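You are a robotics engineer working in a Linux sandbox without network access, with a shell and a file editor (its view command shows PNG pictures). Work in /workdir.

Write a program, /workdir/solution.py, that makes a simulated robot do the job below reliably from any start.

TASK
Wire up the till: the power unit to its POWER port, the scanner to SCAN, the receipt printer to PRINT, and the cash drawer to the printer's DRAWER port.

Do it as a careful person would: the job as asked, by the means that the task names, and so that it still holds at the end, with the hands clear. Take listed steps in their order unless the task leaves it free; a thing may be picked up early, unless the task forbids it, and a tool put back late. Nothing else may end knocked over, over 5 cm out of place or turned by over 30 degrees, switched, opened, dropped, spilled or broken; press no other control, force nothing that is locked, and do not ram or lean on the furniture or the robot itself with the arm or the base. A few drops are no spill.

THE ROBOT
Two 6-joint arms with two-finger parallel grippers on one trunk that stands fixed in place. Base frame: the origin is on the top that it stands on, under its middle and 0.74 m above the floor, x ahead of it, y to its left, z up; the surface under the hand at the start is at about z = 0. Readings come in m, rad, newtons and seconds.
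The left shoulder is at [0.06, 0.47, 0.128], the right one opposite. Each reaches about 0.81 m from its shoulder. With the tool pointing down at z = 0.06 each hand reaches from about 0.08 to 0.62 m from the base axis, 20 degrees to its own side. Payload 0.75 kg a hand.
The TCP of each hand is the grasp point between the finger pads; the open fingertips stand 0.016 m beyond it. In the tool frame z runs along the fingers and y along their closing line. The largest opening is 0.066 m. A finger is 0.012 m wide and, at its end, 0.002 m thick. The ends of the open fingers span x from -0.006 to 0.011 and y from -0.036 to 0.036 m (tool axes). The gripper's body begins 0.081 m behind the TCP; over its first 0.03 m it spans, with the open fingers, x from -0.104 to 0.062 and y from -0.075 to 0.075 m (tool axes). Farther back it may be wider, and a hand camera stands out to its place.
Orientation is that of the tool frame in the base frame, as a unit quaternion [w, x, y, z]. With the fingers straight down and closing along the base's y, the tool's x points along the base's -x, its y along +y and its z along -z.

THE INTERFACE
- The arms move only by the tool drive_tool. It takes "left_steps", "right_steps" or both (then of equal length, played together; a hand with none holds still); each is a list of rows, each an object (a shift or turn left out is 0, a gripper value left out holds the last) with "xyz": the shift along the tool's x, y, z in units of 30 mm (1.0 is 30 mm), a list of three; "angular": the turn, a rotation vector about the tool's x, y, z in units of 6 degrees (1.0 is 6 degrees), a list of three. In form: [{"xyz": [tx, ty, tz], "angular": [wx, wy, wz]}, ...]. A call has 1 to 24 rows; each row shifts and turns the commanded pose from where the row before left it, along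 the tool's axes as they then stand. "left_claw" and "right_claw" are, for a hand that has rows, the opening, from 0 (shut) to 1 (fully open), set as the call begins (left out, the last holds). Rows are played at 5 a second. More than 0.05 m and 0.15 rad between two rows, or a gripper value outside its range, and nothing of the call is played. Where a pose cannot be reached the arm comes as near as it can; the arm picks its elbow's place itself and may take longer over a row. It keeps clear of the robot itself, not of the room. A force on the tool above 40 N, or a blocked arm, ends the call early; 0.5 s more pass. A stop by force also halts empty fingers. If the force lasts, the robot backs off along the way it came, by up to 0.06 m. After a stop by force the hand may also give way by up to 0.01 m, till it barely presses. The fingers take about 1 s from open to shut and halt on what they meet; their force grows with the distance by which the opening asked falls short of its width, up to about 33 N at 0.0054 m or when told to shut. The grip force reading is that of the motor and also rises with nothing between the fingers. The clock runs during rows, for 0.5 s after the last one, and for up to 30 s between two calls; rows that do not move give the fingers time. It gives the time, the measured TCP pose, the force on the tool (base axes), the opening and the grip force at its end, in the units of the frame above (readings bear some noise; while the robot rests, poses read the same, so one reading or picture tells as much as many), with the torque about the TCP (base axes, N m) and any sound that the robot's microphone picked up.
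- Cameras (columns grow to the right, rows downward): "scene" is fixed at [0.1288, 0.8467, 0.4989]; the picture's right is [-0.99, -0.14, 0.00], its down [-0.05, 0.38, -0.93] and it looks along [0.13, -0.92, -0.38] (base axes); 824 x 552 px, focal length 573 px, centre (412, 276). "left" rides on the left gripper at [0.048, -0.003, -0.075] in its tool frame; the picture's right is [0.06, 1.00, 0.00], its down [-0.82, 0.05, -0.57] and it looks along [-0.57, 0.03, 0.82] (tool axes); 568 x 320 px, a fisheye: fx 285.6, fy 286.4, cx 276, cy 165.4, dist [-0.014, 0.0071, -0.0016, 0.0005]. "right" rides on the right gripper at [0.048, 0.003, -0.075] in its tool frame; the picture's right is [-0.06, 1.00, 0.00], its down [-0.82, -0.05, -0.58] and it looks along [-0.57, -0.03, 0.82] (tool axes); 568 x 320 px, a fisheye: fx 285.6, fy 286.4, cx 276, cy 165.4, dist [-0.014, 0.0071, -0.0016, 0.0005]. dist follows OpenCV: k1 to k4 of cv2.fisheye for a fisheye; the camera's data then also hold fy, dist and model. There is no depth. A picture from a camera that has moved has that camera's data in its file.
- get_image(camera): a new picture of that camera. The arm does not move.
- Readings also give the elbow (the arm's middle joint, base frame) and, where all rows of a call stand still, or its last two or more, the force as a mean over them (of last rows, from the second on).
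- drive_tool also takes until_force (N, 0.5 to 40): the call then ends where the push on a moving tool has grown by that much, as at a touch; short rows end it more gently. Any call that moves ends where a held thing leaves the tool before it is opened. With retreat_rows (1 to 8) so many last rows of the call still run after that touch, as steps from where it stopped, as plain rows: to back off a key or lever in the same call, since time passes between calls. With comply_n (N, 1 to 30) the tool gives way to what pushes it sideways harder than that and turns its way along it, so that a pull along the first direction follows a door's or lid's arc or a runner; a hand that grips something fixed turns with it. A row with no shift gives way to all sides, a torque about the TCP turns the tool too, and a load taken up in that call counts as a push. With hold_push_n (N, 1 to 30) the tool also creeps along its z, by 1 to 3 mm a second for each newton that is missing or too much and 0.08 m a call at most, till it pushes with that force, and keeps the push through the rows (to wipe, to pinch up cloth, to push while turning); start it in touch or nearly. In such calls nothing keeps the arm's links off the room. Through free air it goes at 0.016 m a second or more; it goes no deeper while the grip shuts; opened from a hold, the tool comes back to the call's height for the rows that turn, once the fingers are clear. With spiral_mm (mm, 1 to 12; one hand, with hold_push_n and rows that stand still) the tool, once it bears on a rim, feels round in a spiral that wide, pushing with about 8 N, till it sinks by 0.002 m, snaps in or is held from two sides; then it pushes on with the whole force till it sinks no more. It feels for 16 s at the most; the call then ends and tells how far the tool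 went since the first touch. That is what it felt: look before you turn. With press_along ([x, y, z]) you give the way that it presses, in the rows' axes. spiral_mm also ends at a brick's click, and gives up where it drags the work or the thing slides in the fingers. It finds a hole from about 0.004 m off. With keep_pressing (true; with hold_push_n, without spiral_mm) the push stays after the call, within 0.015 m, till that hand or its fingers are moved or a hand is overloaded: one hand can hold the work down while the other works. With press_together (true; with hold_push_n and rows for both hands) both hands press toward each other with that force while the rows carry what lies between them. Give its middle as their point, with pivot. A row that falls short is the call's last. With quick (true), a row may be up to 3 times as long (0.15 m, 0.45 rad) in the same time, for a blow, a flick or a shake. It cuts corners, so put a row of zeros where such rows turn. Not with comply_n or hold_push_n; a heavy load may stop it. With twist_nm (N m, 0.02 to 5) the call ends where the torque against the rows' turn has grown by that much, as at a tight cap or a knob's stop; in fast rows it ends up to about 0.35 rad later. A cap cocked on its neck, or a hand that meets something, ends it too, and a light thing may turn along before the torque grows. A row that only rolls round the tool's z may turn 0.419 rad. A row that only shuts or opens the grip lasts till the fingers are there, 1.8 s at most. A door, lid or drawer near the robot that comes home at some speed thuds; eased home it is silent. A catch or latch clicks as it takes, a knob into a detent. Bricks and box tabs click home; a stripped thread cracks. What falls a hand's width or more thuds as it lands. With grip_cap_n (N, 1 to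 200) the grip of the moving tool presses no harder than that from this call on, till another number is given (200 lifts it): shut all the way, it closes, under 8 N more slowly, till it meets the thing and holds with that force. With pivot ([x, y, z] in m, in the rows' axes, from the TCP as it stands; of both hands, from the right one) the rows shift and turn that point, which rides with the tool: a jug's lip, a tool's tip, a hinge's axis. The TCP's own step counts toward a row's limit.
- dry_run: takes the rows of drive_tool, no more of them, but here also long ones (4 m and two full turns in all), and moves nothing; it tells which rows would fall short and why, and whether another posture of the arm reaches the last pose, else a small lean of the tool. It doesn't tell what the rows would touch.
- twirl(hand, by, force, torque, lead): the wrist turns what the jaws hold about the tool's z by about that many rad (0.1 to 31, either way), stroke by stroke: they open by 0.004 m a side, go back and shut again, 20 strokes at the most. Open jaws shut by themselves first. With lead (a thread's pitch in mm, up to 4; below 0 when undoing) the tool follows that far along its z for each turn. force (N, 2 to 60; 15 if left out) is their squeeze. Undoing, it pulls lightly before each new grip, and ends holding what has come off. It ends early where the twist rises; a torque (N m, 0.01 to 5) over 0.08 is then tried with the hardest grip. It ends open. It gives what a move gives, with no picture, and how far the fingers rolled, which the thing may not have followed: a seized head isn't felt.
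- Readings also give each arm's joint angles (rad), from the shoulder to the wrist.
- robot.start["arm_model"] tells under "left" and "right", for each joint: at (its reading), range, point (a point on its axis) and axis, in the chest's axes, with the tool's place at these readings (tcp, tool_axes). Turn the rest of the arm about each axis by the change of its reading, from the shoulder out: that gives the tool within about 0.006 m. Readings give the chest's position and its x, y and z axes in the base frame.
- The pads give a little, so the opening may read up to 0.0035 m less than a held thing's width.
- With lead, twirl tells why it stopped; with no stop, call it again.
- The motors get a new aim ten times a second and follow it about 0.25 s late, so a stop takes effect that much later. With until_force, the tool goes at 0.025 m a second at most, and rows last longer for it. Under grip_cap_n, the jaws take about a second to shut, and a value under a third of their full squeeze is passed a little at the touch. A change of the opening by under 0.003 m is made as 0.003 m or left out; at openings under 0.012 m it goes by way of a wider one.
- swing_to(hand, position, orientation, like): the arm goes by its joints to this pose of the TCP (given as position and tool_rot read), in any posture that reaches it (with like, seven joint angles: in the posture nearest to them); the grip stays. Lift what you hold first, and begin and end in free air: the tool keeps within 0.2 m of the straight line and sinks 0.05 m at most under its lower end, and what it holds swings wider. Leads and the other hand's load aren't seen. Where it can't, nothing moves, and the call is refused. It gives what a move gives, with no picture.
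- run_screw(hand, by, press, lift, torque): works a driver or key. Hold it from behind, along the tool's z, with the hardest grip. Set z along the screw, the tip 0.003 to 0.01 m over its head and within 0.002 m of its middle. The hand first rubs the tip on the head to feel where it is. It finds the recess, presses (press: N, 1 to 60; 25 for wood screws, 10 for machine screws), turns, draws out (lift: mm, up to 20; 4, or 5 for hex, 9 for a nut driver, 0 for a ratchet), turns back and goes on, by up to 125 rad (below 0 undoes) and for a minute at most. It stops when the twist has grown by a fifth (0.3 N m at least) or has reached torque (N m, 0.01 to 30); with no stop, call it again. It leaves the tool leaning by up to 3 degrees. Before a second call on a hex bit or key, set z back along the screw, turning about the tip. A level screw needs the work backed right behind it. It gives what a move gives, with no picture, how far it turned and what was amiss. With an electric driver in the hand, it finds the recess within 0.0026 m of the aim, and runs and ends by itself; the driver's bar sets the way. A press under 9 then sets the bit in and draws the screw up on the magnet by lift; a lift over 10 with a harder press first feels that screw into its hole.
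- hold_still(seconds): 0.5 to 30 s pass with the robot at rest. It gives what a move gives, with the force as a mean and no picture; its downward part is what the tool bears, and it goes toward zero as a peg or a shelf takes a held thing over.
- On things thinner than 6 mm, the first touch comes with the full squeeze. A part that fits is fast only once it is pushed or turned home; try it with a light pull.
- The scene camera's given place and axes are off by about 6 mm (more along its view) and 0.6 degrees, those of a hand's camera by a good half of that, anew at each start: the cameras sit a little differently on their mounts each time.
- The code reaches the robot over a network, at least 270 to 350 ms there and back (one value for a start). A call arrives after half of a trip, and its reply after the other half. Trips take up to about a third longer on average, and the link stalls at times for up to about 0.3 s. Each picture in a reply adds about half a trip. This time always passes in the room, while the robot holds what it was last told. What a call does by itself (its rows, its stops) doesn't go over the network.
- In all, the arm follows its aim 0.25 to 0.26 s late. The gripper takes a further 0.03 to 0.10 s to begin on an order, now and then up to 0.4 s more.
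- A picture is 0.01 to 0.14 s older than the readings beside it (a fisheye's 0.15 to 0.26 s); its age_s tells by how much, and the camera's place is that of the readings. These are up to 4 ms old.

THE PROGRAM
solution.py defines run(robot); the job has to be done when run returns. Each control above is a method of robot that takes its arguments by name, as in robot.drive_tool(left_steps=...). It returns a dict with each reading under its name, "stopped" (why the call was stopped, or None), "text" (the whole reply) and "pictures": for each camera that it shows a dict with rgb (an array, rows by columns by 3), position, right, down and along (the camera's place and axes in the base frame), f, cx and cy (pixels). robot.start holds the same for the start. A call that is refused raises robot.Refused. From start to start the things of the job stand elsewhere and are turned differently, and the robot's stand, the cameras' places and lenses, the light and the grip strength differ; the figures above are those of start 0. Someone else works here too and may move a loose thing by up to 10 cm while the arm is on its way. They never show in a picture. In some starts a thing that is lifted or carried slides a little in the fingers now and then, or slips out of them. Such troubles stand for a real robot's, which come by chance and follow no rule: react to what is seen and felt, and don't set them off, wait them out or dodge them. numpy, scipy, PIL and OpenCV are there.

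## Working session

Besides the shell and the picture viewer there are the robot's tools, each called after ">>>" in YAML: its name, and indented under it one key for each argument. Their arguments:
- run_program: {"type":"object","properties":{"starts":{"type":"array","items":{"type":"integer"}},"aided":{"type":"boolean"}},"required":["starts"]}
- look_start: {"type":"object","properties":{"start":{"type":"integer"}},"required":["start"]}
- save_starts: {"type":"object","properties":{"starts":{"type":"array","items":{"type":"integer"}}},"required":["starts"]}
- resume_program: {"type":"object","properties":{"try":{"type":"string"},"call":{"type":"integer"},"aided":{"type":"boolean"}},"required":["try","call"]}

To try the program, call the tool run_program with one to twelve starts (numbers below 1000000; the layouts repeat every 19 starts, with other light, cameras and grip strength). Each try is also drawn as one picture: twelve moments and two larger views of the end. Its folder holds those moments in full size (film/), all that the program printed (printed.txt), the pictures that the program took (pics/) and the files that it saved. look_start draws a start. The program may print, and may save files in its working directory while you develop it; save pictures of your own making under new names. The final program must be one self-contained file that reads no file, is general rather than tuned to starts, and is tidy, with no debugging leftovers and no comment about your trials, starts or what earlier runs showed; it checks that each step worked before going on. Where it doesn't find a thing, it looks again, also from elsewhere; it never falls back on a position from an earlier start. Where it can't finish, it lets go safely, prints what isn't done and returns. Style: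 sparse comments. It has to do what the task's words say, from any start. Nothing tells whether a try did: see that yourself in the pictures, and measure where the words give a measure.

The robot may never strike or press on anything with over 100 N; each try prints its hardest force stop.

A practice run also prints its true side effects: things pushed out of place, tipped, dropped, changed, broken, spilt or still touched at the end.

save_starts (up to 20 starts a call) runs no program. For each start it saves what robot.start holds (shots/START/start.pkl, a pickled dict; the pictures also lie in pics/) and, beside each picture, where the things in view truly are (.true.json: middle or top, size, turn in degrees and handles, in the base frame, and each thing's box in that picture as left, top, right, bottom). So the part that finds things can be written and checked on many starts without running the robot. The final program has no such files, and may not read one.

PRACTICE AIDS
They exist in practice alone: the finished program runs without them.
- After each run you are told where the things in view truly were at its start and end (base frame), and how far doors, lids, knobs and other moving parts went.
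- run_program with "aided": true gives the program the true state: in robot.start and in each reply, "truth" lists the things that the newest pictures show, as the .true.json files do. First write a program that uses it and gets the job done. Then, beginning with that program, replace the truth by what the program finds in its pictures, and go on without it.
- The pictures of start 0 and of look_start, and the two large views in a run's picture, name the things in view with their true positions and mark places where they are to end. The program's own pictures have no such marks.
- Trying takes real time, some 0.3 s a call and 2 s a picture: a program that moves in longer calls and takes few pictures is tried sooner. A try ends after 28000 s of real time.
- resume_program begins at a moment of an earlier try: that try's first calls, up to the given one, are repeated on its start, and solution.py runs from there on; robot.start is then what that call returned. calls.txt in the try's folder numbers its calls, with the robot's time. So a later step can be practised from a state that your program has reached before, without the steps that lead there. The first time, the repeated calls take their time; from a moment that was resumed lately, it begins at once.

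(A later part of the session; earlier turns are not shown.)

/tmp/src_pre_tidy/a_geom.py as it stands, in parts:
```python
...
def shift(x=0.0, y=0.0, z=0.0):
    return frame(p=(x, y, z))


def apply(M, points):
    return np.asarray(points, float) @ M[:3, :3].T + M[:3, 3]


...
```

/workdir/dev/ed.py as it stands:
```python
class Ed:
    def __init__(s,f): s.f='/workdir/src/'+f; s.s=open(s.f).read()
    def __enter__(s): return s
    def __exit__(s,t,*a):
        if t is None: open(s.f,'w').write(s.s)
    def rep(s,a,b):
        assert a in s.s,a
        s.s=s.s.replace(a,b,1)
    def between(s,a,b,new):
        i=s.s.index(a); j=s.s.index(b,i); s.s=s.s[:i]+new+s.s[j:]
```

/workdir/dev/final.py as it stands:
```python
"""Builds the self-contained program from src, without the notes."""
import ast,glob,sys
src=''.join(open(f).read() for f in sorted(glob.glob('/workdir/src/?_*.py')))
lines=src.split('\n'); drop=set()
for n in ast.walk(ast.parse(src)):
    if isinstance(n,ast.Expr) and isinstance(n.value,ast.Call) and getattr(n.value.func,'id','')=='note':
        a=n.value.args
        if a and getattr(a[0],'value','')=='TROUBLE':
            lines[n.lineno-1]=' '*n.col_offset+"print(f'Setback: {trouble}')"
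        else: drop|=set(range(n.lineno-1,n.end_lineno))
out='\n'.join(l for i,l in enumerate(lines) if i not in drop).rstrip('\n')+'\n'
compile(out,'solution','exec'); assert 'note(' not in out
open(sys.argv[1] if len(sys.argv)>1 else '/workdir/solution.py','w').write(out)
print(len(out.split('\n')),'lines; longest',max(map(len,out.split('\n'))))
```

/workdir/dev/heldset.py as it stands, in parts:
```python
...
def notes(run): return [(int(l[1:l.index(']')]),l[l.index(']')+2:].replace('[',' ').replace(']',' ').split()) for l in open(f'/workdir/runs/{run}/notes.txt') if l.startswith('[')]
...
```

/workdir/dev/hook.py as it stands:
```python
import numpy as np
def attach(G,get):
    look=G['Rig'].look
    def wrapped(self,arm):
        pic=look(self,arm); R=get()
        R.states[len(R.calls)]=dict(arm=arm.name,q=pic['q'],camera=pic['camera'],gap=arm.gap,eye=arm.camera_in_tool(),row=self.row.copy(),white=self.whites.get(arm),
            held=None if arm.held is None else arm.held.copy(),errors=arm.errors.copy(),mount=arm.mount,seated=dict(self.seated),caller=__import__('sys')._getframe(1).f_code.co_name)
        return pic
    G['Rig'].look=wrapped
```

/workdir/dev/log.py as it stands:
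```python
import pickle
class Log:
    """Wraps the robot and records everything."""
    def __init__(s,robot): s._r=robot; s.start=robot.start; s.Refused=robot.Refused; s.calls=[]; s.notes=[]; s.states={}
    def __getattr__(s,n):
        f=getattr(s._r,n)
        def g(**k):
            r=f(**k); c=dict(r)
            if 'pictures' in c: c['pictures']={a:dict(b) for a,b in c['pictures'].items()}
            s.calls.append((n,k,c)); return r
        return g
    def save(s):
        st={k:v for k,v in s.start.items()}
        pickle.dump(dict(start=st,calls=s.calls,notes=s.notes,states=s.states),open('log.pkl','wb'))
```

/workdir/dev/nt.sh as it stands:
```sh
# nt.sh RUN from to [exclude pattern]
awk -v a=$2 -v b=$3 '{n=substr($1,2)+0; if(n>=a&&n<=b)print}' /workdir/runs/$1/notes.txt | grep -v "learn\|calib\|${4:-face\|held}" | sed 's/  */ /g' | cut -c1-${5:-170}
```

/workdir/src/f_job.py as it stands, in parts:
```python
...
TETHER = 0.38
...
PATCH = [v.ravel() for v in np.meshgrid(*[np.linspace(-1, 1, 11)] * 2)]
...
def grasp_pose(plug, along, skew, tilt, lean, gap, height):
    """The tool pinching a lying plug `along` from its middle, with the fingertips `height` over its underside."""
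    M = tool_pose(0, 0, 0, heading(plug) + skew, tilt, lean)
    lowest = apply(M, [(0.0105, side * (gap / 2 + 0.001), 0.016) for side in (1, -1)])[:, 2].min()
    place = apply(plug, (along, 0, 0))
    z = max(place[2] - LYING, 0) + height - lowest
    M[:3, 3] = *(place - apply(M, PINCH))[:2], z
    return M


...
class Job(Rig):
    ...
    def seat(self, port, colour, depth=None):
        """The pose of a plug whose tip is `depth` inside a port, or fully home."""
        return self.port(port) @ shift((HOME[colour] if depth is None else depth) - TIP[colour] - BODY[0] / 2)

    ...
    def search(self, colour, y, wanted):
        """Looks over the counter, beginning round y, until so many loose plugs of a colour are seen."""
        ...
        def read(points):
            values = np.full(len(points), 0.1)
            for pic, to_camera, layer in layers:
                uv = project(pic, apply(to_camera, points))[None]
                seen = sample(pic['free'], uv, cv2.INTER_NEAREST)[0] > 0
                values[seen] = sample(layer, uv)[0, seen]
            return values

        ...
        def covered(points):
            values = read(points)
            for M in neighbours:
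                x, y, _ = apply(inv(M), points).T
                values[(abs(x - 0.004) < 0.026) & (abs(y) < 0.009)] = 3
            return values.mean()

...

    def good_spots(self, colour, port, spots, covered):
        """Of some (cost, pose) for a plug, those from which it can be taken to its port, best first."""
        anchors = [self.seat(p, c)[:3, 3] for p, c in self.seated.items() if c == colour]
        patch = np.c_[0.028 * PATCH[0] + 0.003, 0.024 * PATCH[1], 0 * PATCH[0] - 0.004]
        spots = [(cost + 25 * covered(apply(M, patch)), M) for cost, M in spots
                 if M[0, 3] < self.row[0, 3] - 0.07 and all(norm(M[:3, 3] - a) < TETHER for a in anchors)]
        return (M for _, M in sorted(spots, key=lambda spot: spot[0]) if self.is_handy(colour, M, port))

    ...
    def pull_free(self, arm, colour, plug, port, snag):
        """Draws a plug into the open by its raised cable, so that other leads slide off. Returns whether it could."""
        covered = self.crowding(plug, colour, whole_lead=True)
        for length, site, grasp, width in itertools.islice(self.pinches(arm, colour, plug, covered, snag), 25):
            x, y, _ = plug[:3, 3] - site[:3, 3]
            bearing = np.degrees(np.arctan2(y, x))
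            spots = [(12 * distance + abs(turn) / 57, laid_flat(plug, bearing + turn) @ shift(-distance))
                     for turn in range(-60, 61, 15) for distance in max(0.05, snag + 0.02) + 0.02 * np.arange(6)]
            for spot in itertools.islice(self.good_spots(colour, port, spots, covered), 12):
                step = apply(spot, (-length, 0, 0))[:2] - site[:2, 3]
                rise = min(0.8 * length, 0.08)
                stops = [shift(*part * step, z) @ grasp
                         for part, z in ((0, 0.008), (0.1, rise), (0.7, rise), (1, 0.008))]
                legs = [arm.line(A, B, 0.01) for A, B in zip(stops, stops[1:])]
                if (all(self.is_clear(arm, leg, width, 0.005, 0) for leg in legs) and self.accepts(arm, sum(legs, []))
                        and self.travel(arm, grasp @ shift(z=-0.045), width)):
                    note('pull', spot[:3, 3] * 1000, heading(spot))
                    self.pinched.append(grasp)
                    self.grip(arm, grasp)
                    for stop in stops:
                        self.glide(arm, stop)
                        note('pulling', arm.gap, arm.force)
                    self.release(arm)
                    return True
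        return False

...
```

```bash
cd /workdir && sed -n 263,386p src/f_job.py
```

```text
    def grip(self, arm, grasp):
        """Goes down from above a grasp and closes the fingers. Returns where the tool then was."""
        self.pictures = []
        self.glide(arm, grasp @ shift(z=-0.024))
        self.glide(arm, grasp @ shift(z=-0.009))
        for _ in range(2):
            self.creep(arm, (grasp - arm.tool())[:3, 3])
            note('descent', (arm.tool() - grasp)[:3, 3] * 1000, arm.force)
            if not 0.001 < arm.tool()[2, 3] - grasp[2, 3] < 0.0045:
                break
        reached = arm.tool()
        if norm((reached - grasp)[:3, 3]) > 0.0055 or reached[2, 3] - grasp[2, 3] > 0.0045:
            raise Trouble('the fingers did not get down')
        self.play(arm, [], 0, rest=5)
        note('gap', arm.gap)
        return reached

    def take(self, arm, plug, grasp):
        arm.held = squared(inv(self.grip(arm, grasp)) @ plug)
        if arm.gap < 0.003:
            raise Trouble('the fingers missed the plug')

    def pick(self, arm, colour, plug, grasp, width):
        """Takes a lying plug and lifts it a little."""
        self.tried.append(grasp)
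        if not self.travel(arm, grasp @ shift(z=-0.045), width):
            raise Trouble('no way to the plug')
        seen, share = fit_lying(unhidden(self.look(arm), colour), colour, plug)
        moved = to_vector(inv(plug) @ seen)
        note('hover', moved * 1000, share)
        if share < 0.3 or norm(moved[:2]) > 0.007 or abs(moved[5]) > 0.2:
            raise Trouble('the plug has moved')
        self.take(arm, seen, shift(*(seen - plug)[:2, 3]) @ grasp)
        self.glide(arm, shift(z=0.02) @ arm.tool())

    def refit_held(self, arm, colour, pic):
        """Measures how the plug sits in the fingers, where it may have slid. Returns how well its outline fits."""
        if arm.gap < 0.012:
            raise Trouble('the plug has slipped')
        eye = arm.camera_in_tool()
        M, support = fit_held(pic, colour, inv(eye) @ arm.held)
        note('held', arm.gap, to_vector(inv(arm.held) @ eye @ M) * 1000, support)
        if support >= 10:
            arm.held = eye @ M
        return support

    def check_hold(self, arm, colour):
        """Makes sure that the fingers hold the plug as planned, and no other lead with it."""
        pic, planned, tries = self.look(arm), arm.held, len(self.tried)
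        support = self.refit_held(arm, colour, pic)
        between = silhouette(pic, pic['camera'] @ inv(arm.camera_in_tool()) @ arm.held, 0.8 * BOX) & pic['free']
        foreign = other_leads(pic, colour)[between > 0].sum() / (between.sum() + 1)
        slid = norm((arm.held - planned)[:3, 3])
        note('hold', support, foreign, arm.gap, slid)
        square = 0.015 < arm.gap < 0.01595 + 0.0002 * tries and slid < 0.0045 + 0.0005 * tries
        if support < 12 or foreign > 0.06 or not square:
            raise Trouble('the fingers do not hold the plug alone and squarely')

    def carry(self, arm, goal):
        """Brings the held plug to the pose `goal`."""
        legs = self.carry_legs(arm, arm.tool(arm.aim), goal @ inv(arm.held))
        if legs is None:
            raise Trouble('no way to carry the plug')
        for leg in legs:
            self.play(arm, leg, rest=0)
            if arm.gap < 0.003:
                raise Trouble('the plug has slipped out')

    def let_go(self, arm):
        """Sets down what the hand holds, opens it and draws it back."""
        if arm.held is not None and arm.gap > 0.003:
            tip = apply(arm.tool() @ arm.held, (0.03, 0, 0))
            if tip[0] > self.row[0, 3] - 0.015:
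                self.glide(arm, shift(self.row[0, 3] - 0.02 - tip[0]) @ arm.tool())
            lowest = min(apply(arm.tool() @ arm.held, HULL)[:, 2].min(), self.clearance(arm, arm.q, arm.gap)[1])
            self.glide(arm, shift(z=0.002 - lowest) @ arm.tool())
        self.release(arm)

    def release(self, arm):
        arm.held = None
        self.pictures = []
        self.play(arm, [], 0.027, rest=3)
        for away in (arm.tool() @ shift(z=-0.045), shift(z=0.04) @ arm.tool(), shift(-0.02, 0, 0.02) @ arm.tool()):
            path = arm.line(arm.tool(), away, 0.012)
            if self.is_clear(arm, path, 0.027, min(0.003, self.clearance(arm, arm.q, 0.027)[0] - 0.001), -1):
                return self.play(arm, path)

    def tip_pose(self, arm, colour, port):
        """Sees where the held plug's tip is, in the port's frame."""
        pic = self.look(arm)
        if colour == 'black':
            pic['free'] &= 1 - silhouette(pic, self.port(port), *dark_edges(port))
        self.refit_held(arm, colour, pic)
        camera = inv(self.row) @ pic['camera']
        fit = locate_camera(pic, camera, 6, (0.002, 0.005))
        if fit:
            note('face', to_vector(inv(camera) @ fit[0]) * 1000, fit[2])
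            camera = fit[0]
        plug = self.row @ camera @ inv(arm.camera_in_tool()) @ arm.held
        return inv(self.port(port)) @ plug @ shift(BODY[0] / 2 + TIP[colour])

    def tracker(self, arm, colour, port):
        """Looks at the held plug and returns a function that gives its tip's pose from the joint readings."""
        in_tool = inv(arm.tool()) @ self.port(port) @ self.tip_pose(arm, colour, port)
        return lambda: inv(self.port(port)) @ arm.tool() @ in_tool

    def align(self, arm, colour, port, offset):
        """Brings the tip just before the hole and returns its tracker."""
        tip = self.tracker(arm, colour, port)
        for depth in (-0.012, -0.005) * 3:
            note('tip', to_vector(tip()) * 1000)
            move = self.port(port) @ shift(depth, *offset) @ inv(self.port(port) @ tip())
            self.glide(arm, move @ arm.tool(), step=0.003)
            tip = self.tracker(arm, colour, port)
            if depth > -0.01 and norm(to_vector(tip())[3:]) < 0.05:
                break
        for attempt in range(6):
            note('tip', to_vector(tip()) * 1000)
            miss = np.r_[-0.001, offset] - tip()[:3, 3]
            if miss[0] < 0.002 and norm(miss[1:]) < 0.0007 + 0.0001 * attempt:
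                break
            self.creep(arm, miss * (1, 0.7, 0.7), 0.02 * (miss[0] < 1.5 * norm(miss[1:])))
        return tip
```

```bash
cd /workdir && cat src/e_rig.py src/d_arm.py
```

```text
# ---------------------------------------------------------------- moving and looking
# What stands on the counter, in the row frame (mm): x from, x to, y from, y to, height.
FURNITURE = np.array([
    (0, 130, 270, 350, 82), (0, 100, 153, 237, 80), (14, 90, 163, 227, 171),
    (0, 250, -110, 110, 78), (95, 250, -135, 135, 335),
    (0, 180, -275, -145, 96), (15, 160, -267, -153, 118), (0, 300, -498, -312, 92),
    (65, 400, 345, 700, 330), (-400, 400, 505, 800, 90), (-900, 900, -900, -670, 2000)]) / 1000
MAST = np.array([(0, 0, 0), (-0.27, 0, 0.5)])
PARKED = {'left': (0.23, 0.42, 0.24, -20), 'right': (0.30, -0.45, 0.22, 0)}
# Views of the faces for learning an arm's errors: row x and y, height, yaw, tilt, lean.
SURVEY = {
    'left': [(-0.10, -0.06, 0.08, -25, 25, 10), (-0.10, 0, 0.08, 25, 40, 0), (-0.12, 0, 0.10, 65, 25, 0),
             (-0.09, 0.195, 0.08, 15, 35, -15), (-0.07, 0.29, 0.08, 0, 22, 0), (-0.12, 0.15, 0.10, -65, 25, 0)],
    'right': [(-0.10, -0.03, 0.08, 25, 40, 0), (-0.12, -0.2, 0.10, 65, 25, 0), (-0.08, -0.177, 0.07, 0, 35, 15),
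              (-0.06, -0.34, 0.07, 0, 35, 0), (-0.10, -0.243, 0.08, -20, 25, -15), (-0.12, -0.2, 0.10, -65, 25, 0)]}


class Trouble(Exception):
    """A step did not work."""


class Rig:
    """Both arms in front of the devices: safe moves, pictures, and calibration."""

    def __init__(self, robot):
        self.robot = robot
        self.left, self.right = self.arms = Arm('left', robot.start), Arm('right', robot.start)
        self.row = shift(0.28, 0.075, PORT_HEIGHT)
        self.views = []
        self.whites = {}
        self.seated = {}
        self.snapped = False

    def other(self, arm):
        return self.left if arm is self.right else self.right

    def port(self, name):
        return self.row @ shift(y=PORTS[name][0] / 1000)

    def clearance(self, arm, q, gap):
        """The arm's distance from the furniture, the hand's height, and its distance from the robot's body."""
        centres, radii = arm.shape(q, gap)
        x, y, _ = apply(inv(self.row), centres).T[:, :, None]
        plugs = [np.array((-42, 0, PORTS[port][0] - 9, PORTS[port][0] + 9, 40)) / 1000 for port in self.seated]
        x0, x1, y0, y1, top = np.vstack([FURNITURE, *plugs]).T
        out = np.stack([np.maximum(x0 - x, x - x1), np.maximum(y0 - y, y - y1), centres[:, 2:] - top])
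        room = (norm(np.maximum(out, 0), axis=0) + np.minimum(out.max(0), 0)).min(1) - radii
        hand = centres[radii == 0]
        base = norm(hand - np.minimum(arm.shoulder, hand * [0, 0, 1] + [9, 9, 0]), axis=1).min() - 0.085
        mast = norm(centres - np.outer(np.clip(centres @ MAST[1] / (MAST[1] @ MAST[1]), 0, 1), MAST[1]), axis=1) - radii
        return np.array([room.min(), hand[:, 2].min(), min(base, mast.min() - 0.03)])

    def is_clear(self, arm, path, gap, room, floor):
        return path is not None and all(np.all(self.clearance(arm, q, gap) > (room, floor, 0)) for q in path)

    def accepts(self, arm, path):
        """Whether the robot itself would take this path; it is asked only near its own body."""
        if min(self.clearance(arm, q, OPEN)[2] for q in path) > 0.06:
            return True
        path = arm.swing(arm.aim, path[0]) + list(path)
        path = [path[round(i)] for i in np.linspace(len(path) - 1, 0, min(len(path), 24))[::-1]]
        try:
            return 'fall short' not in self.robot.dry_run(**{arm.name + '_steps': arm.rows(arm.aim, path)})['text']
        except self.robot.Refused:
            return False

    def play(self, arm, aims, gap=None, rest=1):
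        """Sends the arm through these joint aims."""
        aims = [q for a, b in zip([arm.aim] + aims, aims) for q in arm.swing(a, b)] + [(aims or [arm.aim])[-1]] * rest
        for i in range(0, len(aims), 24):
            order = {arm.name + '_steps': arm.rows(arm.aim, aims[i:i + 24])}
            if gap is not None:
                order[arm.name + '_claw'] = gap / OPEN
            try:
                reply = self.robot.drive_tool(**order)
            except self.robot.Refused as refusal:
                raise Trouble(f'a move was refused: {refusal}')
            self.snapped |= 'snap' in reply['text']
            band = arm.sticking()
            for q in aims[i:i + 24]:
                arm.slack, arm.aim = np.clip(arm.slack + q - arm.aim, -band, band), q
            for each in self.arms:
                each.read(reply)
            if reply['stopped'] or 'out of reach' in reply['text']:
                for each in self.arms if reply['stopped'] else [arm]:
                    each.aim, each.slack = each.q.copy(), np.zeros(6)
                raise Trouble(reply['stopped'] or 'a pose was out of reach')

    def glide(self, arm, goal, step=0.008):
        """A short straight move that allows for the joints' sticking."""
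        path = arm.line(arm.tool(), goal, step)
        if path is None:
            raise Trouble('a pose was out of reach')
        change = path[-1] - arm.q
        loosen = (arm.sticking() * np.sign(change) - arm.slack) * np.clip(abs(change) / 0.012, 0, 1)
        self.play(arm, [arm.aim + loosen + q - arm.q for q in path])

    def creep(self, arm, step, run_up=0.0):
        """Shifts the aim slowly; a run-up from behind first takes up the joints' sticking."""
        M = arm.forward(arm.aim)
        if run_up:
            poses = [shift(*step) @ shift(-run_up * part) @ M for part in (1, 1, 0.72, 0.5, 0.32, 0.18, 0.09, 0.04, 0)]
        else:
            poses = [shift(*step * part) @ M for part in (0.45, 0.75, 0.92, 1)]
        aims = [arm.inverse(P) for P in poses]
        if any(q is None for q in aims):
            raise Trouble('a pose was out of reach')
        self.play(arm, aims, rest=0)

    def route(self, arm, goal, gap=OPEN):
        """The legs of a free move to the tool pose `goal`, or None."""
        def escapes(q):
            found = [(0, [q])]
            for x, z in ((0, 0.05), (-0.05, 0.05), (0, 0.12), (-0.07, 0.12), (0, 0.2)):
                via = arm.joints_for(shift(x, 0, z) @ arm.tool(q))
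                if via is not None and abs(via - q).max() < 1.5:
                    found.append((np.hypot(x, z), [q, via]))
            return found

        end = arm.joints_for(goal)
        if end is None or not self.is_clear(arm, [end], gap, 0.004, 0.005):
            return None
        least = np.minimum(self.clearance(arm, arm.aim, gap), self.clearance(arm, end, gap)) - 0.002
        least = np.minimum(least, (0.018, 0.05, 0.01))
        hub = arm.joints_for(tool_pose(0.24, -0.14 * arm.side, 0.16, 30 * arm.side, 10))
        parked = arm.joints_for(tool_pose(*PARKED[arm.name]))
        middles = (0, []), (0.3, [hub]), (0.5, [parked]), (0.7, [parked, hub]), (0.7, [hub, parked])
        choices = [(a + b + c, up + middle + down[::-1])
                   for (a, up), (b, down), (c, middle) in itertools.product(escapes(arm.aim), escapes(end), middles)]
        asked = 0
        for _, stops in sorted(choices, key=lambda choice: choice[0]):
            legs = [arm.swing(a, b) for a, b in zip(stops, stops[1:])]
            if all(np.all(self.clearance(arm, q, gap) > least) for leg in legs for q in leg):
                if self.accepts(arm, sum(legs, [])):
                    return legs
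                asked += 1
                if asked == 3:
                    break
        return None

    def travel(self, arm, goal, gap=OPEN):
        """Parks the other arm and makes a free move if there is a way."""
        self.park(self.other(arm))
        legs = self.route(arm, goal, gap)
        if legs is None:
            return False
        if arm.gap > gap + 0.002:
            self.play(arm, [], gap, rest=3)
        for leg in legs:
            self.play(arm, leg, gap if leg is legs[-1] else None, rest=leg is legs[-1])
        if arm.gap < gap - 0.002:
            self.play(arm, [], gap, rest=3)
        return True

    def park(self, arm):
        goal = tool_pose(*PARKED[arm.name])
        if norm(arm.tool()[:3, 3] - goal[:3, 3]) > 0.04:
            for leg in self.route(arm, goal) or []:
                self.play(arm, leg, rest=0)

    def look(self, arm):
        pic = dict(self.robot.get_image(camera=arm.name)['pictures'][arm.name])
        q = arm.inverse(camera_pose(pic) @ inv(arm.mount))
        pic['q'] = arm.q if q is None else q
        pic['camera'] = arm.camera(pic['q'], arm.errors)
        pic['gray'] = pic['rgb'][..., :2].astype('f4').mean(-1)
        pic['free'] = 1 - finger_mask(pic, arm.camera_in_tool(), arm.gap)
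        uv, seen = from_above(pic, np.arange(0.05, self.row[0, 3] - 0.01, 0.005), np.arange(-0.45, 0.45, 0.005), 0)
        counter = sample(pic['rgb'], uv)[seen].astype('f4')
        if len(counter) > 200:
            self.whites[arm] = np.median(counter[counter.sum(1) >= np.median(counter.sum(1))], 0)
        white = self.whites.get(arm, np.percentile(pic['rgb'], 85, axis=(0, 1)))
        pic['balanced'] = blur(pic['rgb'] * (170 / white).astype('f4'), 0.6)
        return pic

    def learn(self, arm=None, pic=None, fit=None):
        """Adds a view of the faces, and fits the row's place and the arms' errors to all views."""
        if fit:
            spread = 2 * inv(fit[1] + np.diag(np.repeat([0.02, 0.06], 3) ** -2.0))
            spread += np.diag(np.repeat([0.0007, 0.003], 3) ** 2)
            self.views.append((arm, pic['q'], fit[0], np.linalg.cholesky(inv(spread)).T))

        def unpack(v):
            return frame(rot(2, v[3]), v[:3]), {self.left: v[4:16], self.right: v[16:]}

        def misses(v):
            row, errors = unpack(v)
            out = [weight @ to_vector(inv(row @ seen) @ a.camera(q, errors[a])) for a, q, seen, weight in self.views]
            out += [(errors[a][6:9] - a.eye) / 0.0007 for a in self.arms if a.eye is not None]
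            out += [(v[2:4] - (PORT_HEIGHT, 0)) / (0.0005, 0.005), v[4:] / np.tile(ERROR_SPREAD, 2)]
            return np.concatenate(out)

        v = np.r_[self.row[:3, 3], np.radians(heading(self.row)), self.left.errors, self.right.errors]
        n = 6 * len(self.views)
        for turn in range(6):
            r, J = jacobian(misses, v)
            w = np.ones(len(r))
            if turn > 1:
                w[:n] = np.repeat((1 + (r[:n].reshape(-1, 6) ** 2).sum(1) / 25) ** -0.5, 6)
            v = v - np.linalg.lstsq(J * w[:, None], r * w, rcond=None)[0]
        note('learn', (r[:n].reshape(-1, 6) ** 2).sum(1).round(), v[:4] * 1000)
        self.row, errors = unpack(v)
        for each in self.arms:
            each.errors = errors[each]

    def find_eye(self, arm, pics):
        """Measures where the camera sits against the open fingers, which stay dark in all pictures."""
        brightest = np.sort([pic['balanced'].mean(-1) for pic in pics], 0)[-2 if len(pics) > 5 else -1]
        points, tangents = [], []
        for side in (1, -1):
            corners = finger_outline(side, OPEN)
            for k, span in enumerate(((0.62, 0.97, 14), (0.15, 0.85, 8), (0.04, 0.3, 14))):
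                points += list(corners[k] + np.outer(np.linspace(*span), corners[k + 1] - corners[k]))
                tangents += [side * (corners[k + 1] - corners[k])] * span[2]
        points, tangents = np.array(points), np.array(tangents)

        def outline(pic, M):
            return points, *with_normals(pic, M, points, tangents)

        M, _, share = fit_outline(dict(pics[0], balanced=np.dstack([brightest] * 3)), inv(arm.mount),
                                  np.repeat((0.004, 0.002), 3), outline, 'black', (24, 12, 6, 3, 2))
        if share > 0.7:
            arm.eye = to_vector(inv(arm.mount) @ inv(M))[:3]
            self.learn()

    def calibrate(self, arm):
        """Finds the till with this arm's camera, then learns the arm's errors from several views."""
        for y, z, yaw in ((0.08, 0.14, 5), (0.02, 0.12, 0), (0.13, 0.12, 0), (0.05, 0.17, 15), (-0.05, 0.13, 10)):
            if self.travel(arm, tool_pose(0.2, y - 0.04 * arm.side, z, yaw * arm.side, 25)):
                pic = self.look(arm)
                fit = search_till(pic, pic['camera'])
                if fit and fit[2] >= 18:
                    break
        else:
            raise Trouble('the till was not found')
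        self.learn(arm, pic, fit)
        pics = [pic]
        for x, y, z, *angles in SURVEY[arm.name]:
            if self.travel(arm, tool_pose(self.row[0, 3] + x, self.row[1, 3] + y, z, *angles)):
                pics.append(self.look(arm))
                fit = locate_camera(pics[-1], inv(self.row) @ pics[-1]['camera'], 20, (0.02, 0.06))
                if fit and fit[2] >= 14:
                    self.learn(arm, pics[-1], fit)
        self.find_eye(arm, pics)


# ---------------------------------------------------------------- the arms
UPPER_ARM, FOREARM, HAND = np.array([0.05955, 0, 0.3]), 0.3, 0.1997
JOINT_LOW = np.array([-3.0, -1.75, 0.5, -2.95, 0.2, -2.98])
JOINT_HIGH = np.array([3.0, 1.18, 3.03, 2.95, 2.13, 2.98])
STIFFNESS = np.array([65, 250, 200, 70, 100, 50.0])
ERROR_SPREAD = np.array([15, 10, 10, 50, 20, 60, 3.5, 3.5, 3.5, 4, 4, 4]) / 1000
OPEN = 0.066

# Outline of the hand in tool axes (mm); the fingers' y is counted from their inner face.
FINGER = np.array([(-4, 2, 16), (8, 2, 16), (-11, 8, 0), (14, 8, 0), (-17, 14, -15), (20, 14, -15),
                   (-24, 20, -28), (26, 20, -28), (0, 22, -30), (-30, 26, -42), (32, 26, -42), (0, 27, -45),
                   (-22, 28, -60), (22, 28, -60)]) / 1000
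PALM = np.array([(x, y, z) for y in range(-76, 77, 19) for x, z in ((-30, -100), (30, -100), (-20, -80), (20, -80))]
                + [(x, y, -80) for y in (-76, 76) for x in (-10, 0, 10)]
                + [(x, y, z) for y in (-22, 0, 22) for x, z in ((-112, -122), (-104, -108), (-95, -95), (-62, -110))]
                + [(55, 0, -75), (63, 0, -87)] + [(x, 0, z) for x in (-10, 10) for z in (0, -12, -24)]) / 1000


class Arm:
    """Kinematics of one arm, with what has been learnt of its errors."""

    def __init__(self, name, start):
        self.name = name
        self.side = 1 if name == 'right' else -1
        self.shoulder = np.array([0.06, -0.47 * self.side, 0.128])
        self.errors = np.zeros(12)
        self.read(start)
        self.aim = self.q.copy()
        self.slack = np.zeros(6)
        self.mount = inv(self.forward(self.q)) @ camera_pose(start['pictures'][name])
        self.eye = None
        self.held = None

    def read(self, reply):
        R = Rotation.from_quat(np.roll(reply[self.name + '_tool_rot'], -1)).as_matrix()
        self.q = self.inverse(frame(R, reply[self.name + '_position']))
        if self.q is None:
            self.q = np.delete(reply[self.name + '_joint angles'], 2)
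        self.force = np.array(reply[self.name + '_ft_force'])
        self.gap = reply[self.name + '_finger_gap']

    def links(self, q):
        upper = rot(2, self.side * q[0]) @ rot(1, q[1])
        fore = upper @ rot(1, q[2])
        elbow = self.shoulder + upper @ UPPER_ARM
        wrist = elbow + FOREARM * fore[:, 2]
        R = fore @ rot(2, self.side * q[3]) @ rot(1, q[4]) @ rot(2, self.side * q[5])
        return frame(R, wrist + HAND * R[:, 2]), wrist, elbow, self.shoulder + UPPER_ARM[2] * upper[:, 2]

    def forward(self, q):
        return self.links(q)[0]

    def inverse(self, M):
        w = M[:3, 3] - HAND * M[:3, 2] - self.shoulder
        r, d, upper = np.hypot(w[0], w[1]), norm(w), norm(UPPER_ARM)
        cosine = (upper ** 2 + d ** 2 - FOREARM ** 2) / (2 * upper * d)
        if abs(cosine) > 1:
            return None
        azimuth, a = np.arctan2(w[1], w[0]), np.arctan2(r, w[2]) - np.arccos(cosine)
        lift = a - np.arctan2(UPPER_ARM[0], UPPER_ARM[2])
        fore = np.arctan2(r - upper * np.sin(a), w[2] - upper * np.cos(a))
        W = (rot(2, azimuth) @ rot(1, fore)).T @ M[:3, :3]
        return np.array([self.side * azimuth, lift, fore - lift, self.side * np.arctan2(W[1, 2], W[0, 2]),
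                         np.arccos(np.clip(W[2, 2], -1, 1)), self.side * np.arctan2(W[2, 1], -W[2, 0])])

    def tool(self, q=None):
        """Where the tool truly is, now or at other joint readings."""
        return self.forward((self.q if q is None else q) + self.errors[:6])

    def camera(self, q, errors):
        return self.forward(q + errors[:6]) @ self.mount @ from_vector(errors[6:])

    def camera_in_tool(self):
        return self.mount @ from_vector(self.errors[6:])

    def rates(self, q):
        """The tool's shift and turn in base axes for each joint."""
        back = frame(self.forward(q)[:3, :3].T)
        return jacobian(lambda v: to_vector(self.forward(v) @ back), q)[1]

    def sticking(self):
        """How far each joint's aim can run ahead before the joint follows."""
        return np.array([4, 2 + 20 * norm((self.links(self.q)[1] - self.shoulder)[:2]), 7, 2.5, 2.2, 4]) / 1000

    def joints_for(self, M, leeway=0.0):
        """The joint readings that truly put the tool at M, or None."""
        q = self.inverse(M)
        if q is not None:
            q = q - self.errors[:6]
            if np.all(q > JOINT_LOW - leeway) and np.all(q < JOINT_HIGH + leeway):
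                return q
        return None

    def line(self, start, goal, step):
        """Joint readings along a straight move of the tool, or None."""
        a, b = tool_numbers(start), tool_numbers(goal)
        count = int(max(norm(b[:3] - a[:3]) / step, norm(b[3:] - a[3:]) / (220 * step))) + 1
        path = [self.joints_for(tool_pose(*n), 0.03) for n in np.linspace(a, b, count + 1)]
        if any(q is None for q in path) or abs(np.diff(path, axis=0)).max() > 0.6:
            return None
        return path[1:]

    def swing(self, a, b):
        """Joint readings evenly between a and b, close enough to be rows."""
        poses = [self.forward(q) for q in np.linspace(a, b, 7)]
        steps = np.array([to_vector(inv(A) @ B) for A, B in zip(poses, poses[1:])])
        count = int(6 * max(norm(steps[:, :3], axis=1).max() / 0.035, norm(steps[:, 3:], axis=1).max() / 0.13)) + 1
        return list(np.linspace(a, b, count + 1)[1:])

    def rows(self, start, path):
        poses = [self.forward(q) for q in [start] + list(path)]
        steps = [to_vector(inv(A) @ B) for A, B in zip(poses, poses[1:])]
        return [{'xyz': list(v[:3] / 0.03), 'angular': list(v[3:] / np.radians(6))} for v in steps]

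    def shape(self, q, gap):
        """Balls that cover the arm: centres and radii. The hand's outline comes first."""
        M, wrist, elbow, top = self.links(q + self.errors[:6])
        finger = FINGER + [0, gap / 2, 0]
        hand = apply(M, np.vstack([finger, finger * [1, -1, 1], PALM]))
        fore = np.vstack([apply(M, [(0, 0, -0.125), (0, 0, -0.165)]), np.linspace(wrist, elbow, 7)])
        across = 0.045 * rot(2, self.side * q[0])[:, 1]
        beam = [top + across, top - across, elbow + across, elbow - across]
        return np.vstack([hand, fore, beam]), np.r_[np.zeros(len(hand)), np.full(len(fore), 0.037), np.full(4, 0.013)]
```

```bash
cd /workdir/dev && cat > /tmp/fix1.py <<'EOF'
from ed import Ed
with Ed('f_job.py') as e:
    e.rep("""    lowest = apply(M, [(0.0105, side * (gap / 2 + 0.001), 0.016) for side in (1, -1)])[:, 2].min()
""", """    corners = [(x, side * (gap / 2 + 0.001), 0.016) for x in (-0.005, 0.0105) for side in (1, -1)]
    lowest = apply(M, corners)[:, 2].min()
""")
    e.rep("""    def good_spots(self, colour, port, spots, covered):
        \"\"\"Of some (cost, pose) for a plug, those from which it can be taken to its port, best first.\"\"\"
        anchors = [self.seat(p, c)[:3, 3] for p, c in self.seated.items() if c == colour]
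        patch = np.c_[0.028 * PATCH[0] + 0.003, 0.024 * PATCH[1], 0 * PATCH[0] - 0.004]
        spots = [(cost + 25 * covered(apply(M, patch)), M) for cost, M in spots
                 if M[0, 3] < self.row[0, 3] - 0.07 and all(norm(M[:3, 3] - a) < TETHER for a in anchors)]
""", """    def is_slack(self, colour, place, length=0):
        \"\"\"Whether the part of a lead that is `length` behind its loose plug can be brought to a place.\"\"\"
        anchors = [self.seat(port, c)[:3, 3] for port, c in self.seated.items() if c == colour]
        return all(norm(place[:3, 3] - anchor) < TETHER - length for anchor in anchors)

    def good_spots(self, colour, port, spots, covered):
        \"\"\"Of some (cost, pose) for a plug, those from which it can be taken to its port, best first.\"\"\"
        patch = np.c_[0.028 * PATCH[0] + 0.003, 0.024 * PATCH[1], 0 * PATCH[0] - 0.004]
        spots = [(cost + 25 * covered(apply(M, patch)), M) for cost, M in spots
                 if M[0, 3] < self.row[0, 3] - 0.07 and self.is_slack(colour, M)]
""")
    e.rep("""                     for turn in range(-60, 61, 15) for distance in max(0.05, snag + 0.02) + 0.02 * np.arange(6)]
""", """                     for turn in range(-60, 61, 15) for distance in max(0.05, snag + 0.02) + 0.02 * np.arange(6)]
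            spots = [(cost, M) for cost, M in spots
                     if apply(M, (-length, 0, 0))[0] > 0.03 and self.is_slack(colour, M @ shift(-length), length)]
""")
EOF
PYTHONPATH=. python3 /tmp/fix1.py && sh nt.sh 035_start180 480 560 'xxxx' 200 | head -60; cat /workdir/src/a_geom.py
```

```text
[480] gap 0.0159
[482] held 0.0159 [ -1.2 0. 1.2 1.4 -14.1 0.1] 35
[482] hold 35 0 0.0159 0.001727
[488] held 0.0159 [-0.7 0.1 0.4 3. -0.4 -0.3] 34
[488] face [ 0.1 -0.5 -0.8 2.2 -0.7 -0.5] 14
[488] tip [-25. 4.5 4.3 12.3 0. 1. ]
[490] held 0.0159 [-0.4 0. 0.3 2.1 8.2 0.1] 34
[490] face [ 0.2 -0.9 -1. 0. -2.4 -3.8] 12
[490] tip [-12. 1.3 1.1 4.4 3.3 -6.3]
[492] held 0.0159 [-0.3 -0. 0.2 2.2 10.1 -0.2] 35
[492] face [ 0.3 -0.6 -1.2 0.9 -3.3 -4.2] 9
[492] tip [-5.9 0.4 -0.1 -0.7 12.4 5.8]
[493] tip [-1.8 -0.2 -1.1 -2.3 12.5 3.4]
[494] tip [-0.7 -1.5 -0.8 -3.7 10.6 1. ]
[495] tip [-1.3 -0.5 -0.4 -5.6 10.5 0.4]
[496] press 0 [ 4. -0.1 -0.2] [-4.2 -2.4 1.3] False
[497] press 6 [ 5.5 0. -0. ] [-7.9 -3. -2.3] False
[498] press 11 [ 7.9 -0. -0.2] [-8.8 0.4 -5.7] False
[499] press 16 [ 9.5 0. -0. ] [-14.2 0. -4.3] False
[500] press 20 [12. 0.3 -0. ] [-18.8 -0.2 -6.6] False
[501] press 24 [15.3 -0.1 0. ] [-25.4 4.3 -0.9] True
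[506] port LOCK
[506] home False [ 0.1 -0.1 -0.3 0.4 21.9 1.6] 1
[510] options [(14.7, 'l', [0.191, -0.037], 102, 'DRAWER'), (3.5, 'r', [0.191, -0.037], 102, 'DRAWER')]
[514] grasp yellow DRAWER right [190.1 -37.8 4.2] 102.9 0.7586 [102.9 32. 0. ]
[514] snag 0.14
[514] pinch 3.2 0.16 [ 158.9 -184. 2. ] 57.87 [57.9 10. 0. ]
[516] pull [ 55.9 -124.9 7.5] 32.96
[519] descent [ 0.2 -0.9 1.1] [ 0.9 -1.5 1.6]
[520] descent [ 0. -0.8 0.7] [-1. -1.2 8. ]
[521] gap 0.0029
[522] pulling 0.0026 [-0.8 0.5 -3.3]
[523] pulling 0.0029 [ 0.9 0.5 -3.2]
[524] pulling 0.0032 [32.1 -8.3 -3.8]
[525] TROUBLE stopped in row 5 (right hand): the force on the tool passed its limit at 41 N (the readings are from after the stop); the commanded pose is now the measured one
[529] options [(14.8, 'l', [0.143, -0.109], 45, 'DRAWER'), (6.3, 'r', [0.143, -0.109], 45, 'DRAWER')]
[533] grasp yellow DRAWER right [ 143.6 -109. 5.3] 44.46 6.357 [44.5 32. 0. ]
[533] snag 0.03
[533] pinch 0.8606 0.04 [ 115.1 -137. 2. ] 44.46 [44.5 10. 0. ]
[535] pull [ 108. -144. 7.5] 44.46
[538] descent [-1.1 -0.6 0.8] [-0.8 -2.6 11.2]
[539] gap 0.0023
[540] pulling 0.0023 [-0.6 0. -3.5]
[541] pulling 0.0023 [ 0.4 0.7 -2.6]
[542] pulling 0.0023 [ 0.3 3.7 -1.3]
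[543] pulling 0.0023 [0.4 1.2 1.9]
[549] options [(14.9, 'l', [0.106, -0.139], 55, 'DRAWER'), (3.3, 'r', [0.106, -0.139], 55, 'DRAWER')]
[553] grasp yellow DRAWER right [ 106.6 -139.3 5.7] 55.14 0.9181 [55.1 32. 0. ]
[556] hover [ 1.4 -0.4 1.3 0.1 -37.7 -9.7] 1
[559] descent [-1.4 -0. -1.3] [-0.1 -2.9 1.3]
[560] gap 0.0157
"""Wires up the till with two arms, guided by the hand cameras. Lengths in m unless marked."""
import functools
import itertools

import cv2
import numpy as np
from numpy.linalg import inv, norm
from scipy.spatial.transform import Rotation

# ---------------------------------------------------------------- geometry


def rot(axis, angle):
    c, s = np.cos(angle), np.sin(angle)
    i, j = (axis + 1) % 3, (axis + 2) % 3
    R = np.eye(3)
    R[i, i], R[i, j], R[j, i], R[j, j] = c, -s, s, c
    return R


def frame(R=np.eye(3), p=(0, 0, 0)):
    M = np.eye(4)
    M[:3, :3], M[:3, 3] = R, p
    return M


def shift(x=0.0, y=0.0, z=0.0):
    return frame(p=(x, y, z))


def apply(M, points):
    return np.asarray(points, float) @ M[:3, :3].T + M[:3, 3]


def from_vector(v):
    return frame(cv2.Rodrigues(np.array(v[3:6], float))[0], v[:3])


def to_vector(M):
    return np.r_[M[:3, 3], Rotation.from_matrix(M[:3, :3]).as_rotvec()]


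def tool_pose(x, y, z, yaw=0.0, tilt=0.0, lean=0.0):
    """Fingers down, then tilted towards the heading `yaw` and leant about it (degrees)."""
    R = rot(2, np.radians(yaw)) @ rot(0, np.radians(lean)) @ rot(1, -np.radians(tilt))
    return frame(R @ np.diag([-1.0, 1, -1]), (x, y, z))


def tool_numbers(M):
    yaw, lean, tilt = Rotation.from_matrix(M[:3, :3] @ np.diag([-1.0, 1, -1])).as_euler('ZXY', degrees=True)
    return np.r_[M[:3, 3], yaw, -tilt, lean]


def heading(M):
    return np.degrees(np.arctan2(M[1, 0], M[0, 0]))


def jacobian(f, v, step=1e-6):
    r = f(v)
    return r, np.stack([(f(v + step * e) - r) / step for e in np.eye(len(v))], -1)


# ---------------------------------------------------------------- pictures


def camera_pose(pic):
    u, _, v = np.linalg.svd(np.array([pic['right'], pic['down'], pic['along']]).T)
    return frame(u @ v, pic['position'])


def project(pic, X):
    r = np.hypot(X[..., 0], X[..., 1]) + 1e-12
    t = np.arctan2(r, X[..., 2])
    k, t2 = pic['dist'], t * t
    s = t * (1 + t2 * (k[0] + t2 * (k[1] + t2 * (k[2] + t2 * k[3])))) / r
    return np.stack([pic['cx'] + pic['f'] * s * X[..., 0], pic['cy'] + pic['fy'] * s * X[..., 1]], -1)


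def sample(image, uv, how=cv2.INTER_LINEAR):
    uv = uv.astype('f4')
    return cv2.remap(image, uv[..., 0], uv[..., 1], how)


def blur(image, sigma):
    return cv2.GaussianBlur(image, (0, 0), sigma)
```

```bash
cd /workdir/runs && python3 - <<'EOF'
import glob,re
import numpy as np
for f in sorted(glob.glob('03[0-5]_*/notes.txt')):
    L=open(f).read().splitlines()
    for i,l in enumerate(L):
        if re.search(r'\] pull ',l):
            p=[x for x in L[:i] if re.search(r'\] pinch ',x)][-1]
            g=[x for x in L[:i] if re.search(r'\] grasp ',x)][-1]
            nums=lambda s:[float(v) for v in re.findall(r'-?\d+\.?\d*(?:e-?\d+)?',s.split('] ',1)[1])]
            a=nums(p); b=nums(l)
            length=a[1]; h=np.radians(b[3])
            t=np.array(b[:2])/1000-length*np.array([np.cos(h),np.sin(h)])
            fs=[x for x in L[i:i+10] if 'pulling' in x or 'TROUBLE' in x]
            F=max([np.linalg.norm(nums(x)[1:4]) for x in fs if 'pulling' in x] or [0])
            print(f.split('/')[0], g.split()[2:4], 'len',length,'target',t.round(3),'F',round(F), 'TROUBLE' if any('TROUBLE' in x for x in fs[:5]) else '')
EOF
```

```text
Traceback (most recent call last):
  File "<stdin>", line 8, in <module>
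IndexError: list index out of range
```

```bash
cd /workdir/runs && python3 - <<'EOF'
import glob,re
import numpy as np
for f in sorted(glob.glob('03[0-5]_*/notes.txt')):
    L=open(f).read().splitlines()
    for i,l in enumerate(L):
        if re.search(r'\] pull ',l):
          try:
            p=[x for x in L[:i] if re.search(r'\] pinch ',x)][-1]
            g=[x for x in L[:i] if re.search(r'\] grasp ',x)][-1]
            nums=lambda s:[float(v) for v in re.findall(r'-?\d+\.?\d*(?:e-?\d+)?',s.split('] ',1)[1])]
            a=nums(p); b=nums(l)
            length=a[1]; h=np.radians(b[3])
            t=np.array(b[:2])/1000-length*np.array([np.cos(h),np.sin(h)])
            fs=[x for x in L[i:i+10] if 'pulling' in x or 'TROUBLE' in x]
            F=max([np.linalg.norm(nums(x)[1:4]) for x in fs if 'pulling' in x] or [0])
            print(f.split('/')[0], g.split()[2:4], 'len',length,'target',t.round(3),'F',round(F), 'TROUBLE' if any('TROUBLE' in x for x in fs[:5]) else '')
          except IndexError: print(f,'?')
EOF
```

```text
030_start87/notes.txt ?
031_start102 ['red', 'POWER'] len 0.04 target [0.296 0.1  ] F 6 
031_start102 ['yellow', 'DRAWER'] len 0.05 target [ 0.232 -0.078] F 6 
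031_start106 ['yellow', 'DRAWER'] len 0.08 target [ 0.237 -0.111] F 7 
031_start107 ['red', 'POWER'] len 0.04 target [0.288 0.133] F 6 
031_start107 ['yellow', 'LOCK'] len 0.08 target [ 0.273 -0.274] F 5 
031_start110 ['yellow', 'DRAWER'] len 0.05 target [ 0.276 -0.08 ] F 7 
031_start136 ['blue', 'SCANNER'] len 0.12 target [0.008 0.2  ] F 4 
031_start94 ['yellow', 'DRAWER'] len 0.09 target [ 0.261 -0.135] F 6 
031_start95 ['yellow', 'DRAWER'] len 0.08 target [ 0.254 -0.124] F 6 
031_start96 ['yellow', 'DRAWER'] len 0.08 target [ 0.253 -0.108] F 7 
031_start96 ['yellow', 'DRAWER'] len 0.05 target [ 0.237 -0.124] F 4 
031_start96 ['yellow', 'DRAWER'] len 0.04 target [ 0.214 -0.119] F 7 
031_start97 ['black', 'PRINTER'] len 0.09 target [ 0.273 -0.218] F 3 
031_start97 ['black', 'PRINTER'] len 0.05 target [ 0.231 -0.248] F 4 
032_start108 ['red', 'OUT'] len 0.07 target [0.261 0.286] F 4 
032_start111 ['red', 'POWER'] len 0.08 target [0.269 0.151] F 7 
032_start114 ['yellow', 'DRAWER'] len 0.09 target [ 0.255 -0.138] F 6 
032_start120 ['yellow', 'DRAWER'] len 0.07 target [ 0.24  -0.101] F 7 
032_start121 ['red', 'POWER'] len 0.04 target [0.272 0.098] F 6 
032_start121 ['yellow', 'DRAWER'] len 0.04 target [ 0.258 -0.065] F 9 
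032_start125 ['yellow', 'DRAWER'] len 0.08 target [ 0.286 -0.095] F 8 
032_start155 ['blue', 'SCANNER'] len 0.04 target [0.126 0.215] F 0 TROUBLE
032_start155 ['blue', 'SCANNER'] len 0.12 target [0.13  0.154] F 4 
032_start155 ['black', 'PRINTER'] len 0.04 target [ 0.035 -0.234] F 4 
032_start155 ['yellow', 'DRAWER'] len 0.04 target [ 0.186 -0.052] F 8 
033_start123 ['black', 'PRINT'] len 0.04 target [ 0.253 -0.012] F 17 
033_start123 ['black', 'PRINT'] len 0.15 target [ 0.157 -0.082] F 12 
033_start123 ['black', 'PRINT'] len 0.1 target [ 0.072 -0.079] F 11 
033_start123 ['yellow', 'DRAWER'] len 0.04 target [ 0.215 -0.078] F 6 
033_start126 ['red', 'POWER'] len 0.05 target [0.287 0.141] F 6 
033_start126 ['yellow', 'LOCK'] len 0.09 target [ 0.241 -0.305] F 0 TROUBLE
033_start126 ['yellow', 'LOCK'] len 0.04 target [ 0.273 -0.344] F 4 
033_start126 ['yellow', 'DRAWER'] len 0.08 target [ 0.274 -0.107] F 6 
033_start128 ['red', 'POWER'] len 0.04 target [0.241 0.161] F 6 
033_start128 ['blue', 'SCANNER'] len 0.06 target [0.192 0.318] F 4 
033_start128 ['black', 'PRINTER'] len 0.05 target [ 0.146 -0.202] F 4 
033_start129 ['yellow', 'DRAWER'] len 0.05 target [ 0.168 -0.047] F 8 
033_start174 ['red', 'OUT'] len 0.08 target [0.179 0.089] F 4 
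033_start174 ['black', 'PRINTER'] len 0.06 target [ 0.054 -0.223] F 4 
033_start174 ['yellow', 'DRAWER'] len 0.08 target [ 0.144 -0.105] F 7 
033_start193 ['red', 'OUT'] len 0.08 target [0.18  0.088] F 6 
033_start193 ['blue', 'SCANNER'] len 0.05 target [0.167 0.284] F 5 
033_start193 ['black', 'PRINTER'] len 0.04 target [ 0.042 -0.238] F 4 
033_start193 ['yellow', 'DRAWER'] len 0.06 target [ 0.144 -0.011] F 6 
033_start212 ['red', 'OUT'] len 0.05 target [0.188 0.118] F 6 
033_start212 ['red', 'OUT'] len 0.05 target [0.199 0.231] F 4 
033_start212 ['red', 'OUT'] len 0.04 target [0.139 0.267] F 4 
033_start212 ['black', 'PRINTER'] len 0.04 target [ 0.043 -0.239] F 4 
033_start212 ['yellow', 'DRAWER'] len 0.06 target [ 0.15  -0.012] F 8 
033_start231 ['red', 'OUT'] len 0.09 target [0.18 0.08] F 5 
033_start231 ['blue', 'SCANNER'] len 0.04 target [0.073 0.277] F 4 
033_start231 ['black', 'PRINTER'] len 0.04 target [ 0.042 -0.239] F 4 
033_start231 ['yellow', 'DRAWER'] len 0.05 target [0.143 0.001] F 7 
035_start144 ['red', 'POWER'] len 0.04 target [0.197 0.053] F 7 
035_start144 ['yellow', 'DRAWER'] len 0.08 target [ 0.241 -0.092] F 7 
035_start146 ['red', 'POWER'] len 0.07 target [0.127 0.102] F 5 
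035_start146 ['red', 'POWER'] len 0.04 target [0.158 0.125] F 6 
035_start148 ['black', 'PRINT'] len 0.13 target [ 0.102 -0.069] F 0 TROUBLE
035_start148 ['black', 'PRINT'] len 0.15 target [ 0.103 -0.109] F 6 
035_start151 ['red', 'POWER'] len 0.13 target [0.172 0.164] F 5 
035_start151 ['black', 'PRINT'] len 0.07 target [ 0.261 -0.026] F 11 
035_start151 ['yellow', 'LOCK'] len 0.04 target [ 0.276 -0.428] F 0 TROUBLE
035_start151 ['yellow', 'DRAWER'] len 0.1 target [ 0.238 -0.097] F 6 
035_start153 ['black', 'PRINT'] len 0.08 target [ 0.314 -0.023] F 8 
035_start153 ['black', 'PRINT'] len 0.07 target [ 0.313 -0.059] F 5 
035_start153 ['yellow', 'DRAWER'] len 0.08 target [ 0.241 -0.124] F 6 
035_start153 ['yellow', 'DRAWER'] len 0.11 target [ 0.234 -0.286] F 4 
035_start154 ['yellow', 'DRAWER'] len 0.05 target [0.195 0.01 ] F 9 
035_start159 ['red', 'POWER'] len 0.04 target [0.275 0.099] F 7 
035_start159 ['yellow', 'DRAWER'] len 0.15 target [ 0.321 -0.316] F 5 
035_start161 ['red', 'POWER'] len 0.04 target [0.258 0.144] F 6 
035_start161 ['black', 'PRINT'] len 0.04 target [ 0.229 -0.004] F 8 
035_start161 ['black', 'PRINT'] len 0.04 target [ 0.243 -0.013] F 8 
035_start161 ['black', 'PRINTER'] len 0.05 target [ 0.176 -0.257] F 3 
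035_start165 ['red', 'OUT'] len 0.07 target [0.268 0.289] F 3 
035_start167 ['black', 'PRINT'] len 0.15 target [ 0.108 -0.093] F 6 
035_start167 ['yellow', 'DRAWER'] len 0.04 target [ 0.275 -0.064] F 7 
035_start167 ['yellow', 'DRAWER'] len 0.04 target [ 0.219 -0.068] F 6 
035_start167 ['yellow', 'DRAWER'] len 0.12 target [ 0.12 -0.25] F 5 
035_start170 ['black', 'PRINT'] len 0.16 target [ 0.251 -0.115] F 11 
035_start170 ['black', 'PRINT'] len 0.04 target [0.233 0.003] F 8 
035_start170 ['yellow', 'LOCK'] len 0.04 target [ 0.276 -0.429] F 32 
035_start170 ['yellow', 'DRAWER'] len 0.05 target [ 0.274 -0.094] F 7 
035_start180 ['blue', 'SCANNER'] len 0.08 target [0.127 0.085] F 11 TROUBLE
035_start180 ['blue', 'SCANNER'] len 0.1 target [0.159 0.026] F 6 
035_start180 ['blue', 'SCANNER'] len 0.04 target [0.179 0.06 ] F 6 
035_start180 ['black', 'PRINT'] len 0.04 target [ 0.23  -0.001] F 8 
035_start180 ['black', 'PRINTER'] len 0.04 target [ 0.179 -0.265] F 3 
035_start180 ['yellow', 'DRAWER'] len 0.04 target [ 0.226 -0.094] F 6 
035_start180 ['yellow', 'DRAWER'] len 0.16 target [-0.078 -0.212] F 33 TROUBLE
035_start180 ['yellow', 'DRAWER'] len 0.04 target [ 0.079 -0.172] F 4 
```

```bash
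cd /workdir && rm -rf runs/03[0-3]_*/pics; df -h . | tail -1; python3 dev/final.py && wc -l solution.py && grep -nE "note\(|open\(|pickle|truth|import " solution.py; awk 'length>120' solution.py | wc -l; python3 -c "import solution; print('ok')"; cp solution.py dev/final_v2.py
```

```text
/dev/vda        252G  5.7G   76G   7% /
1581 lines; longest 120
1580 solution.py
2:import functools
3:import itertools
5:import cv2
6:import numpy as np
7:from numpy.linalg import inv, norm
8:from scipy.spatial.transform import Rotation
0
ok
```

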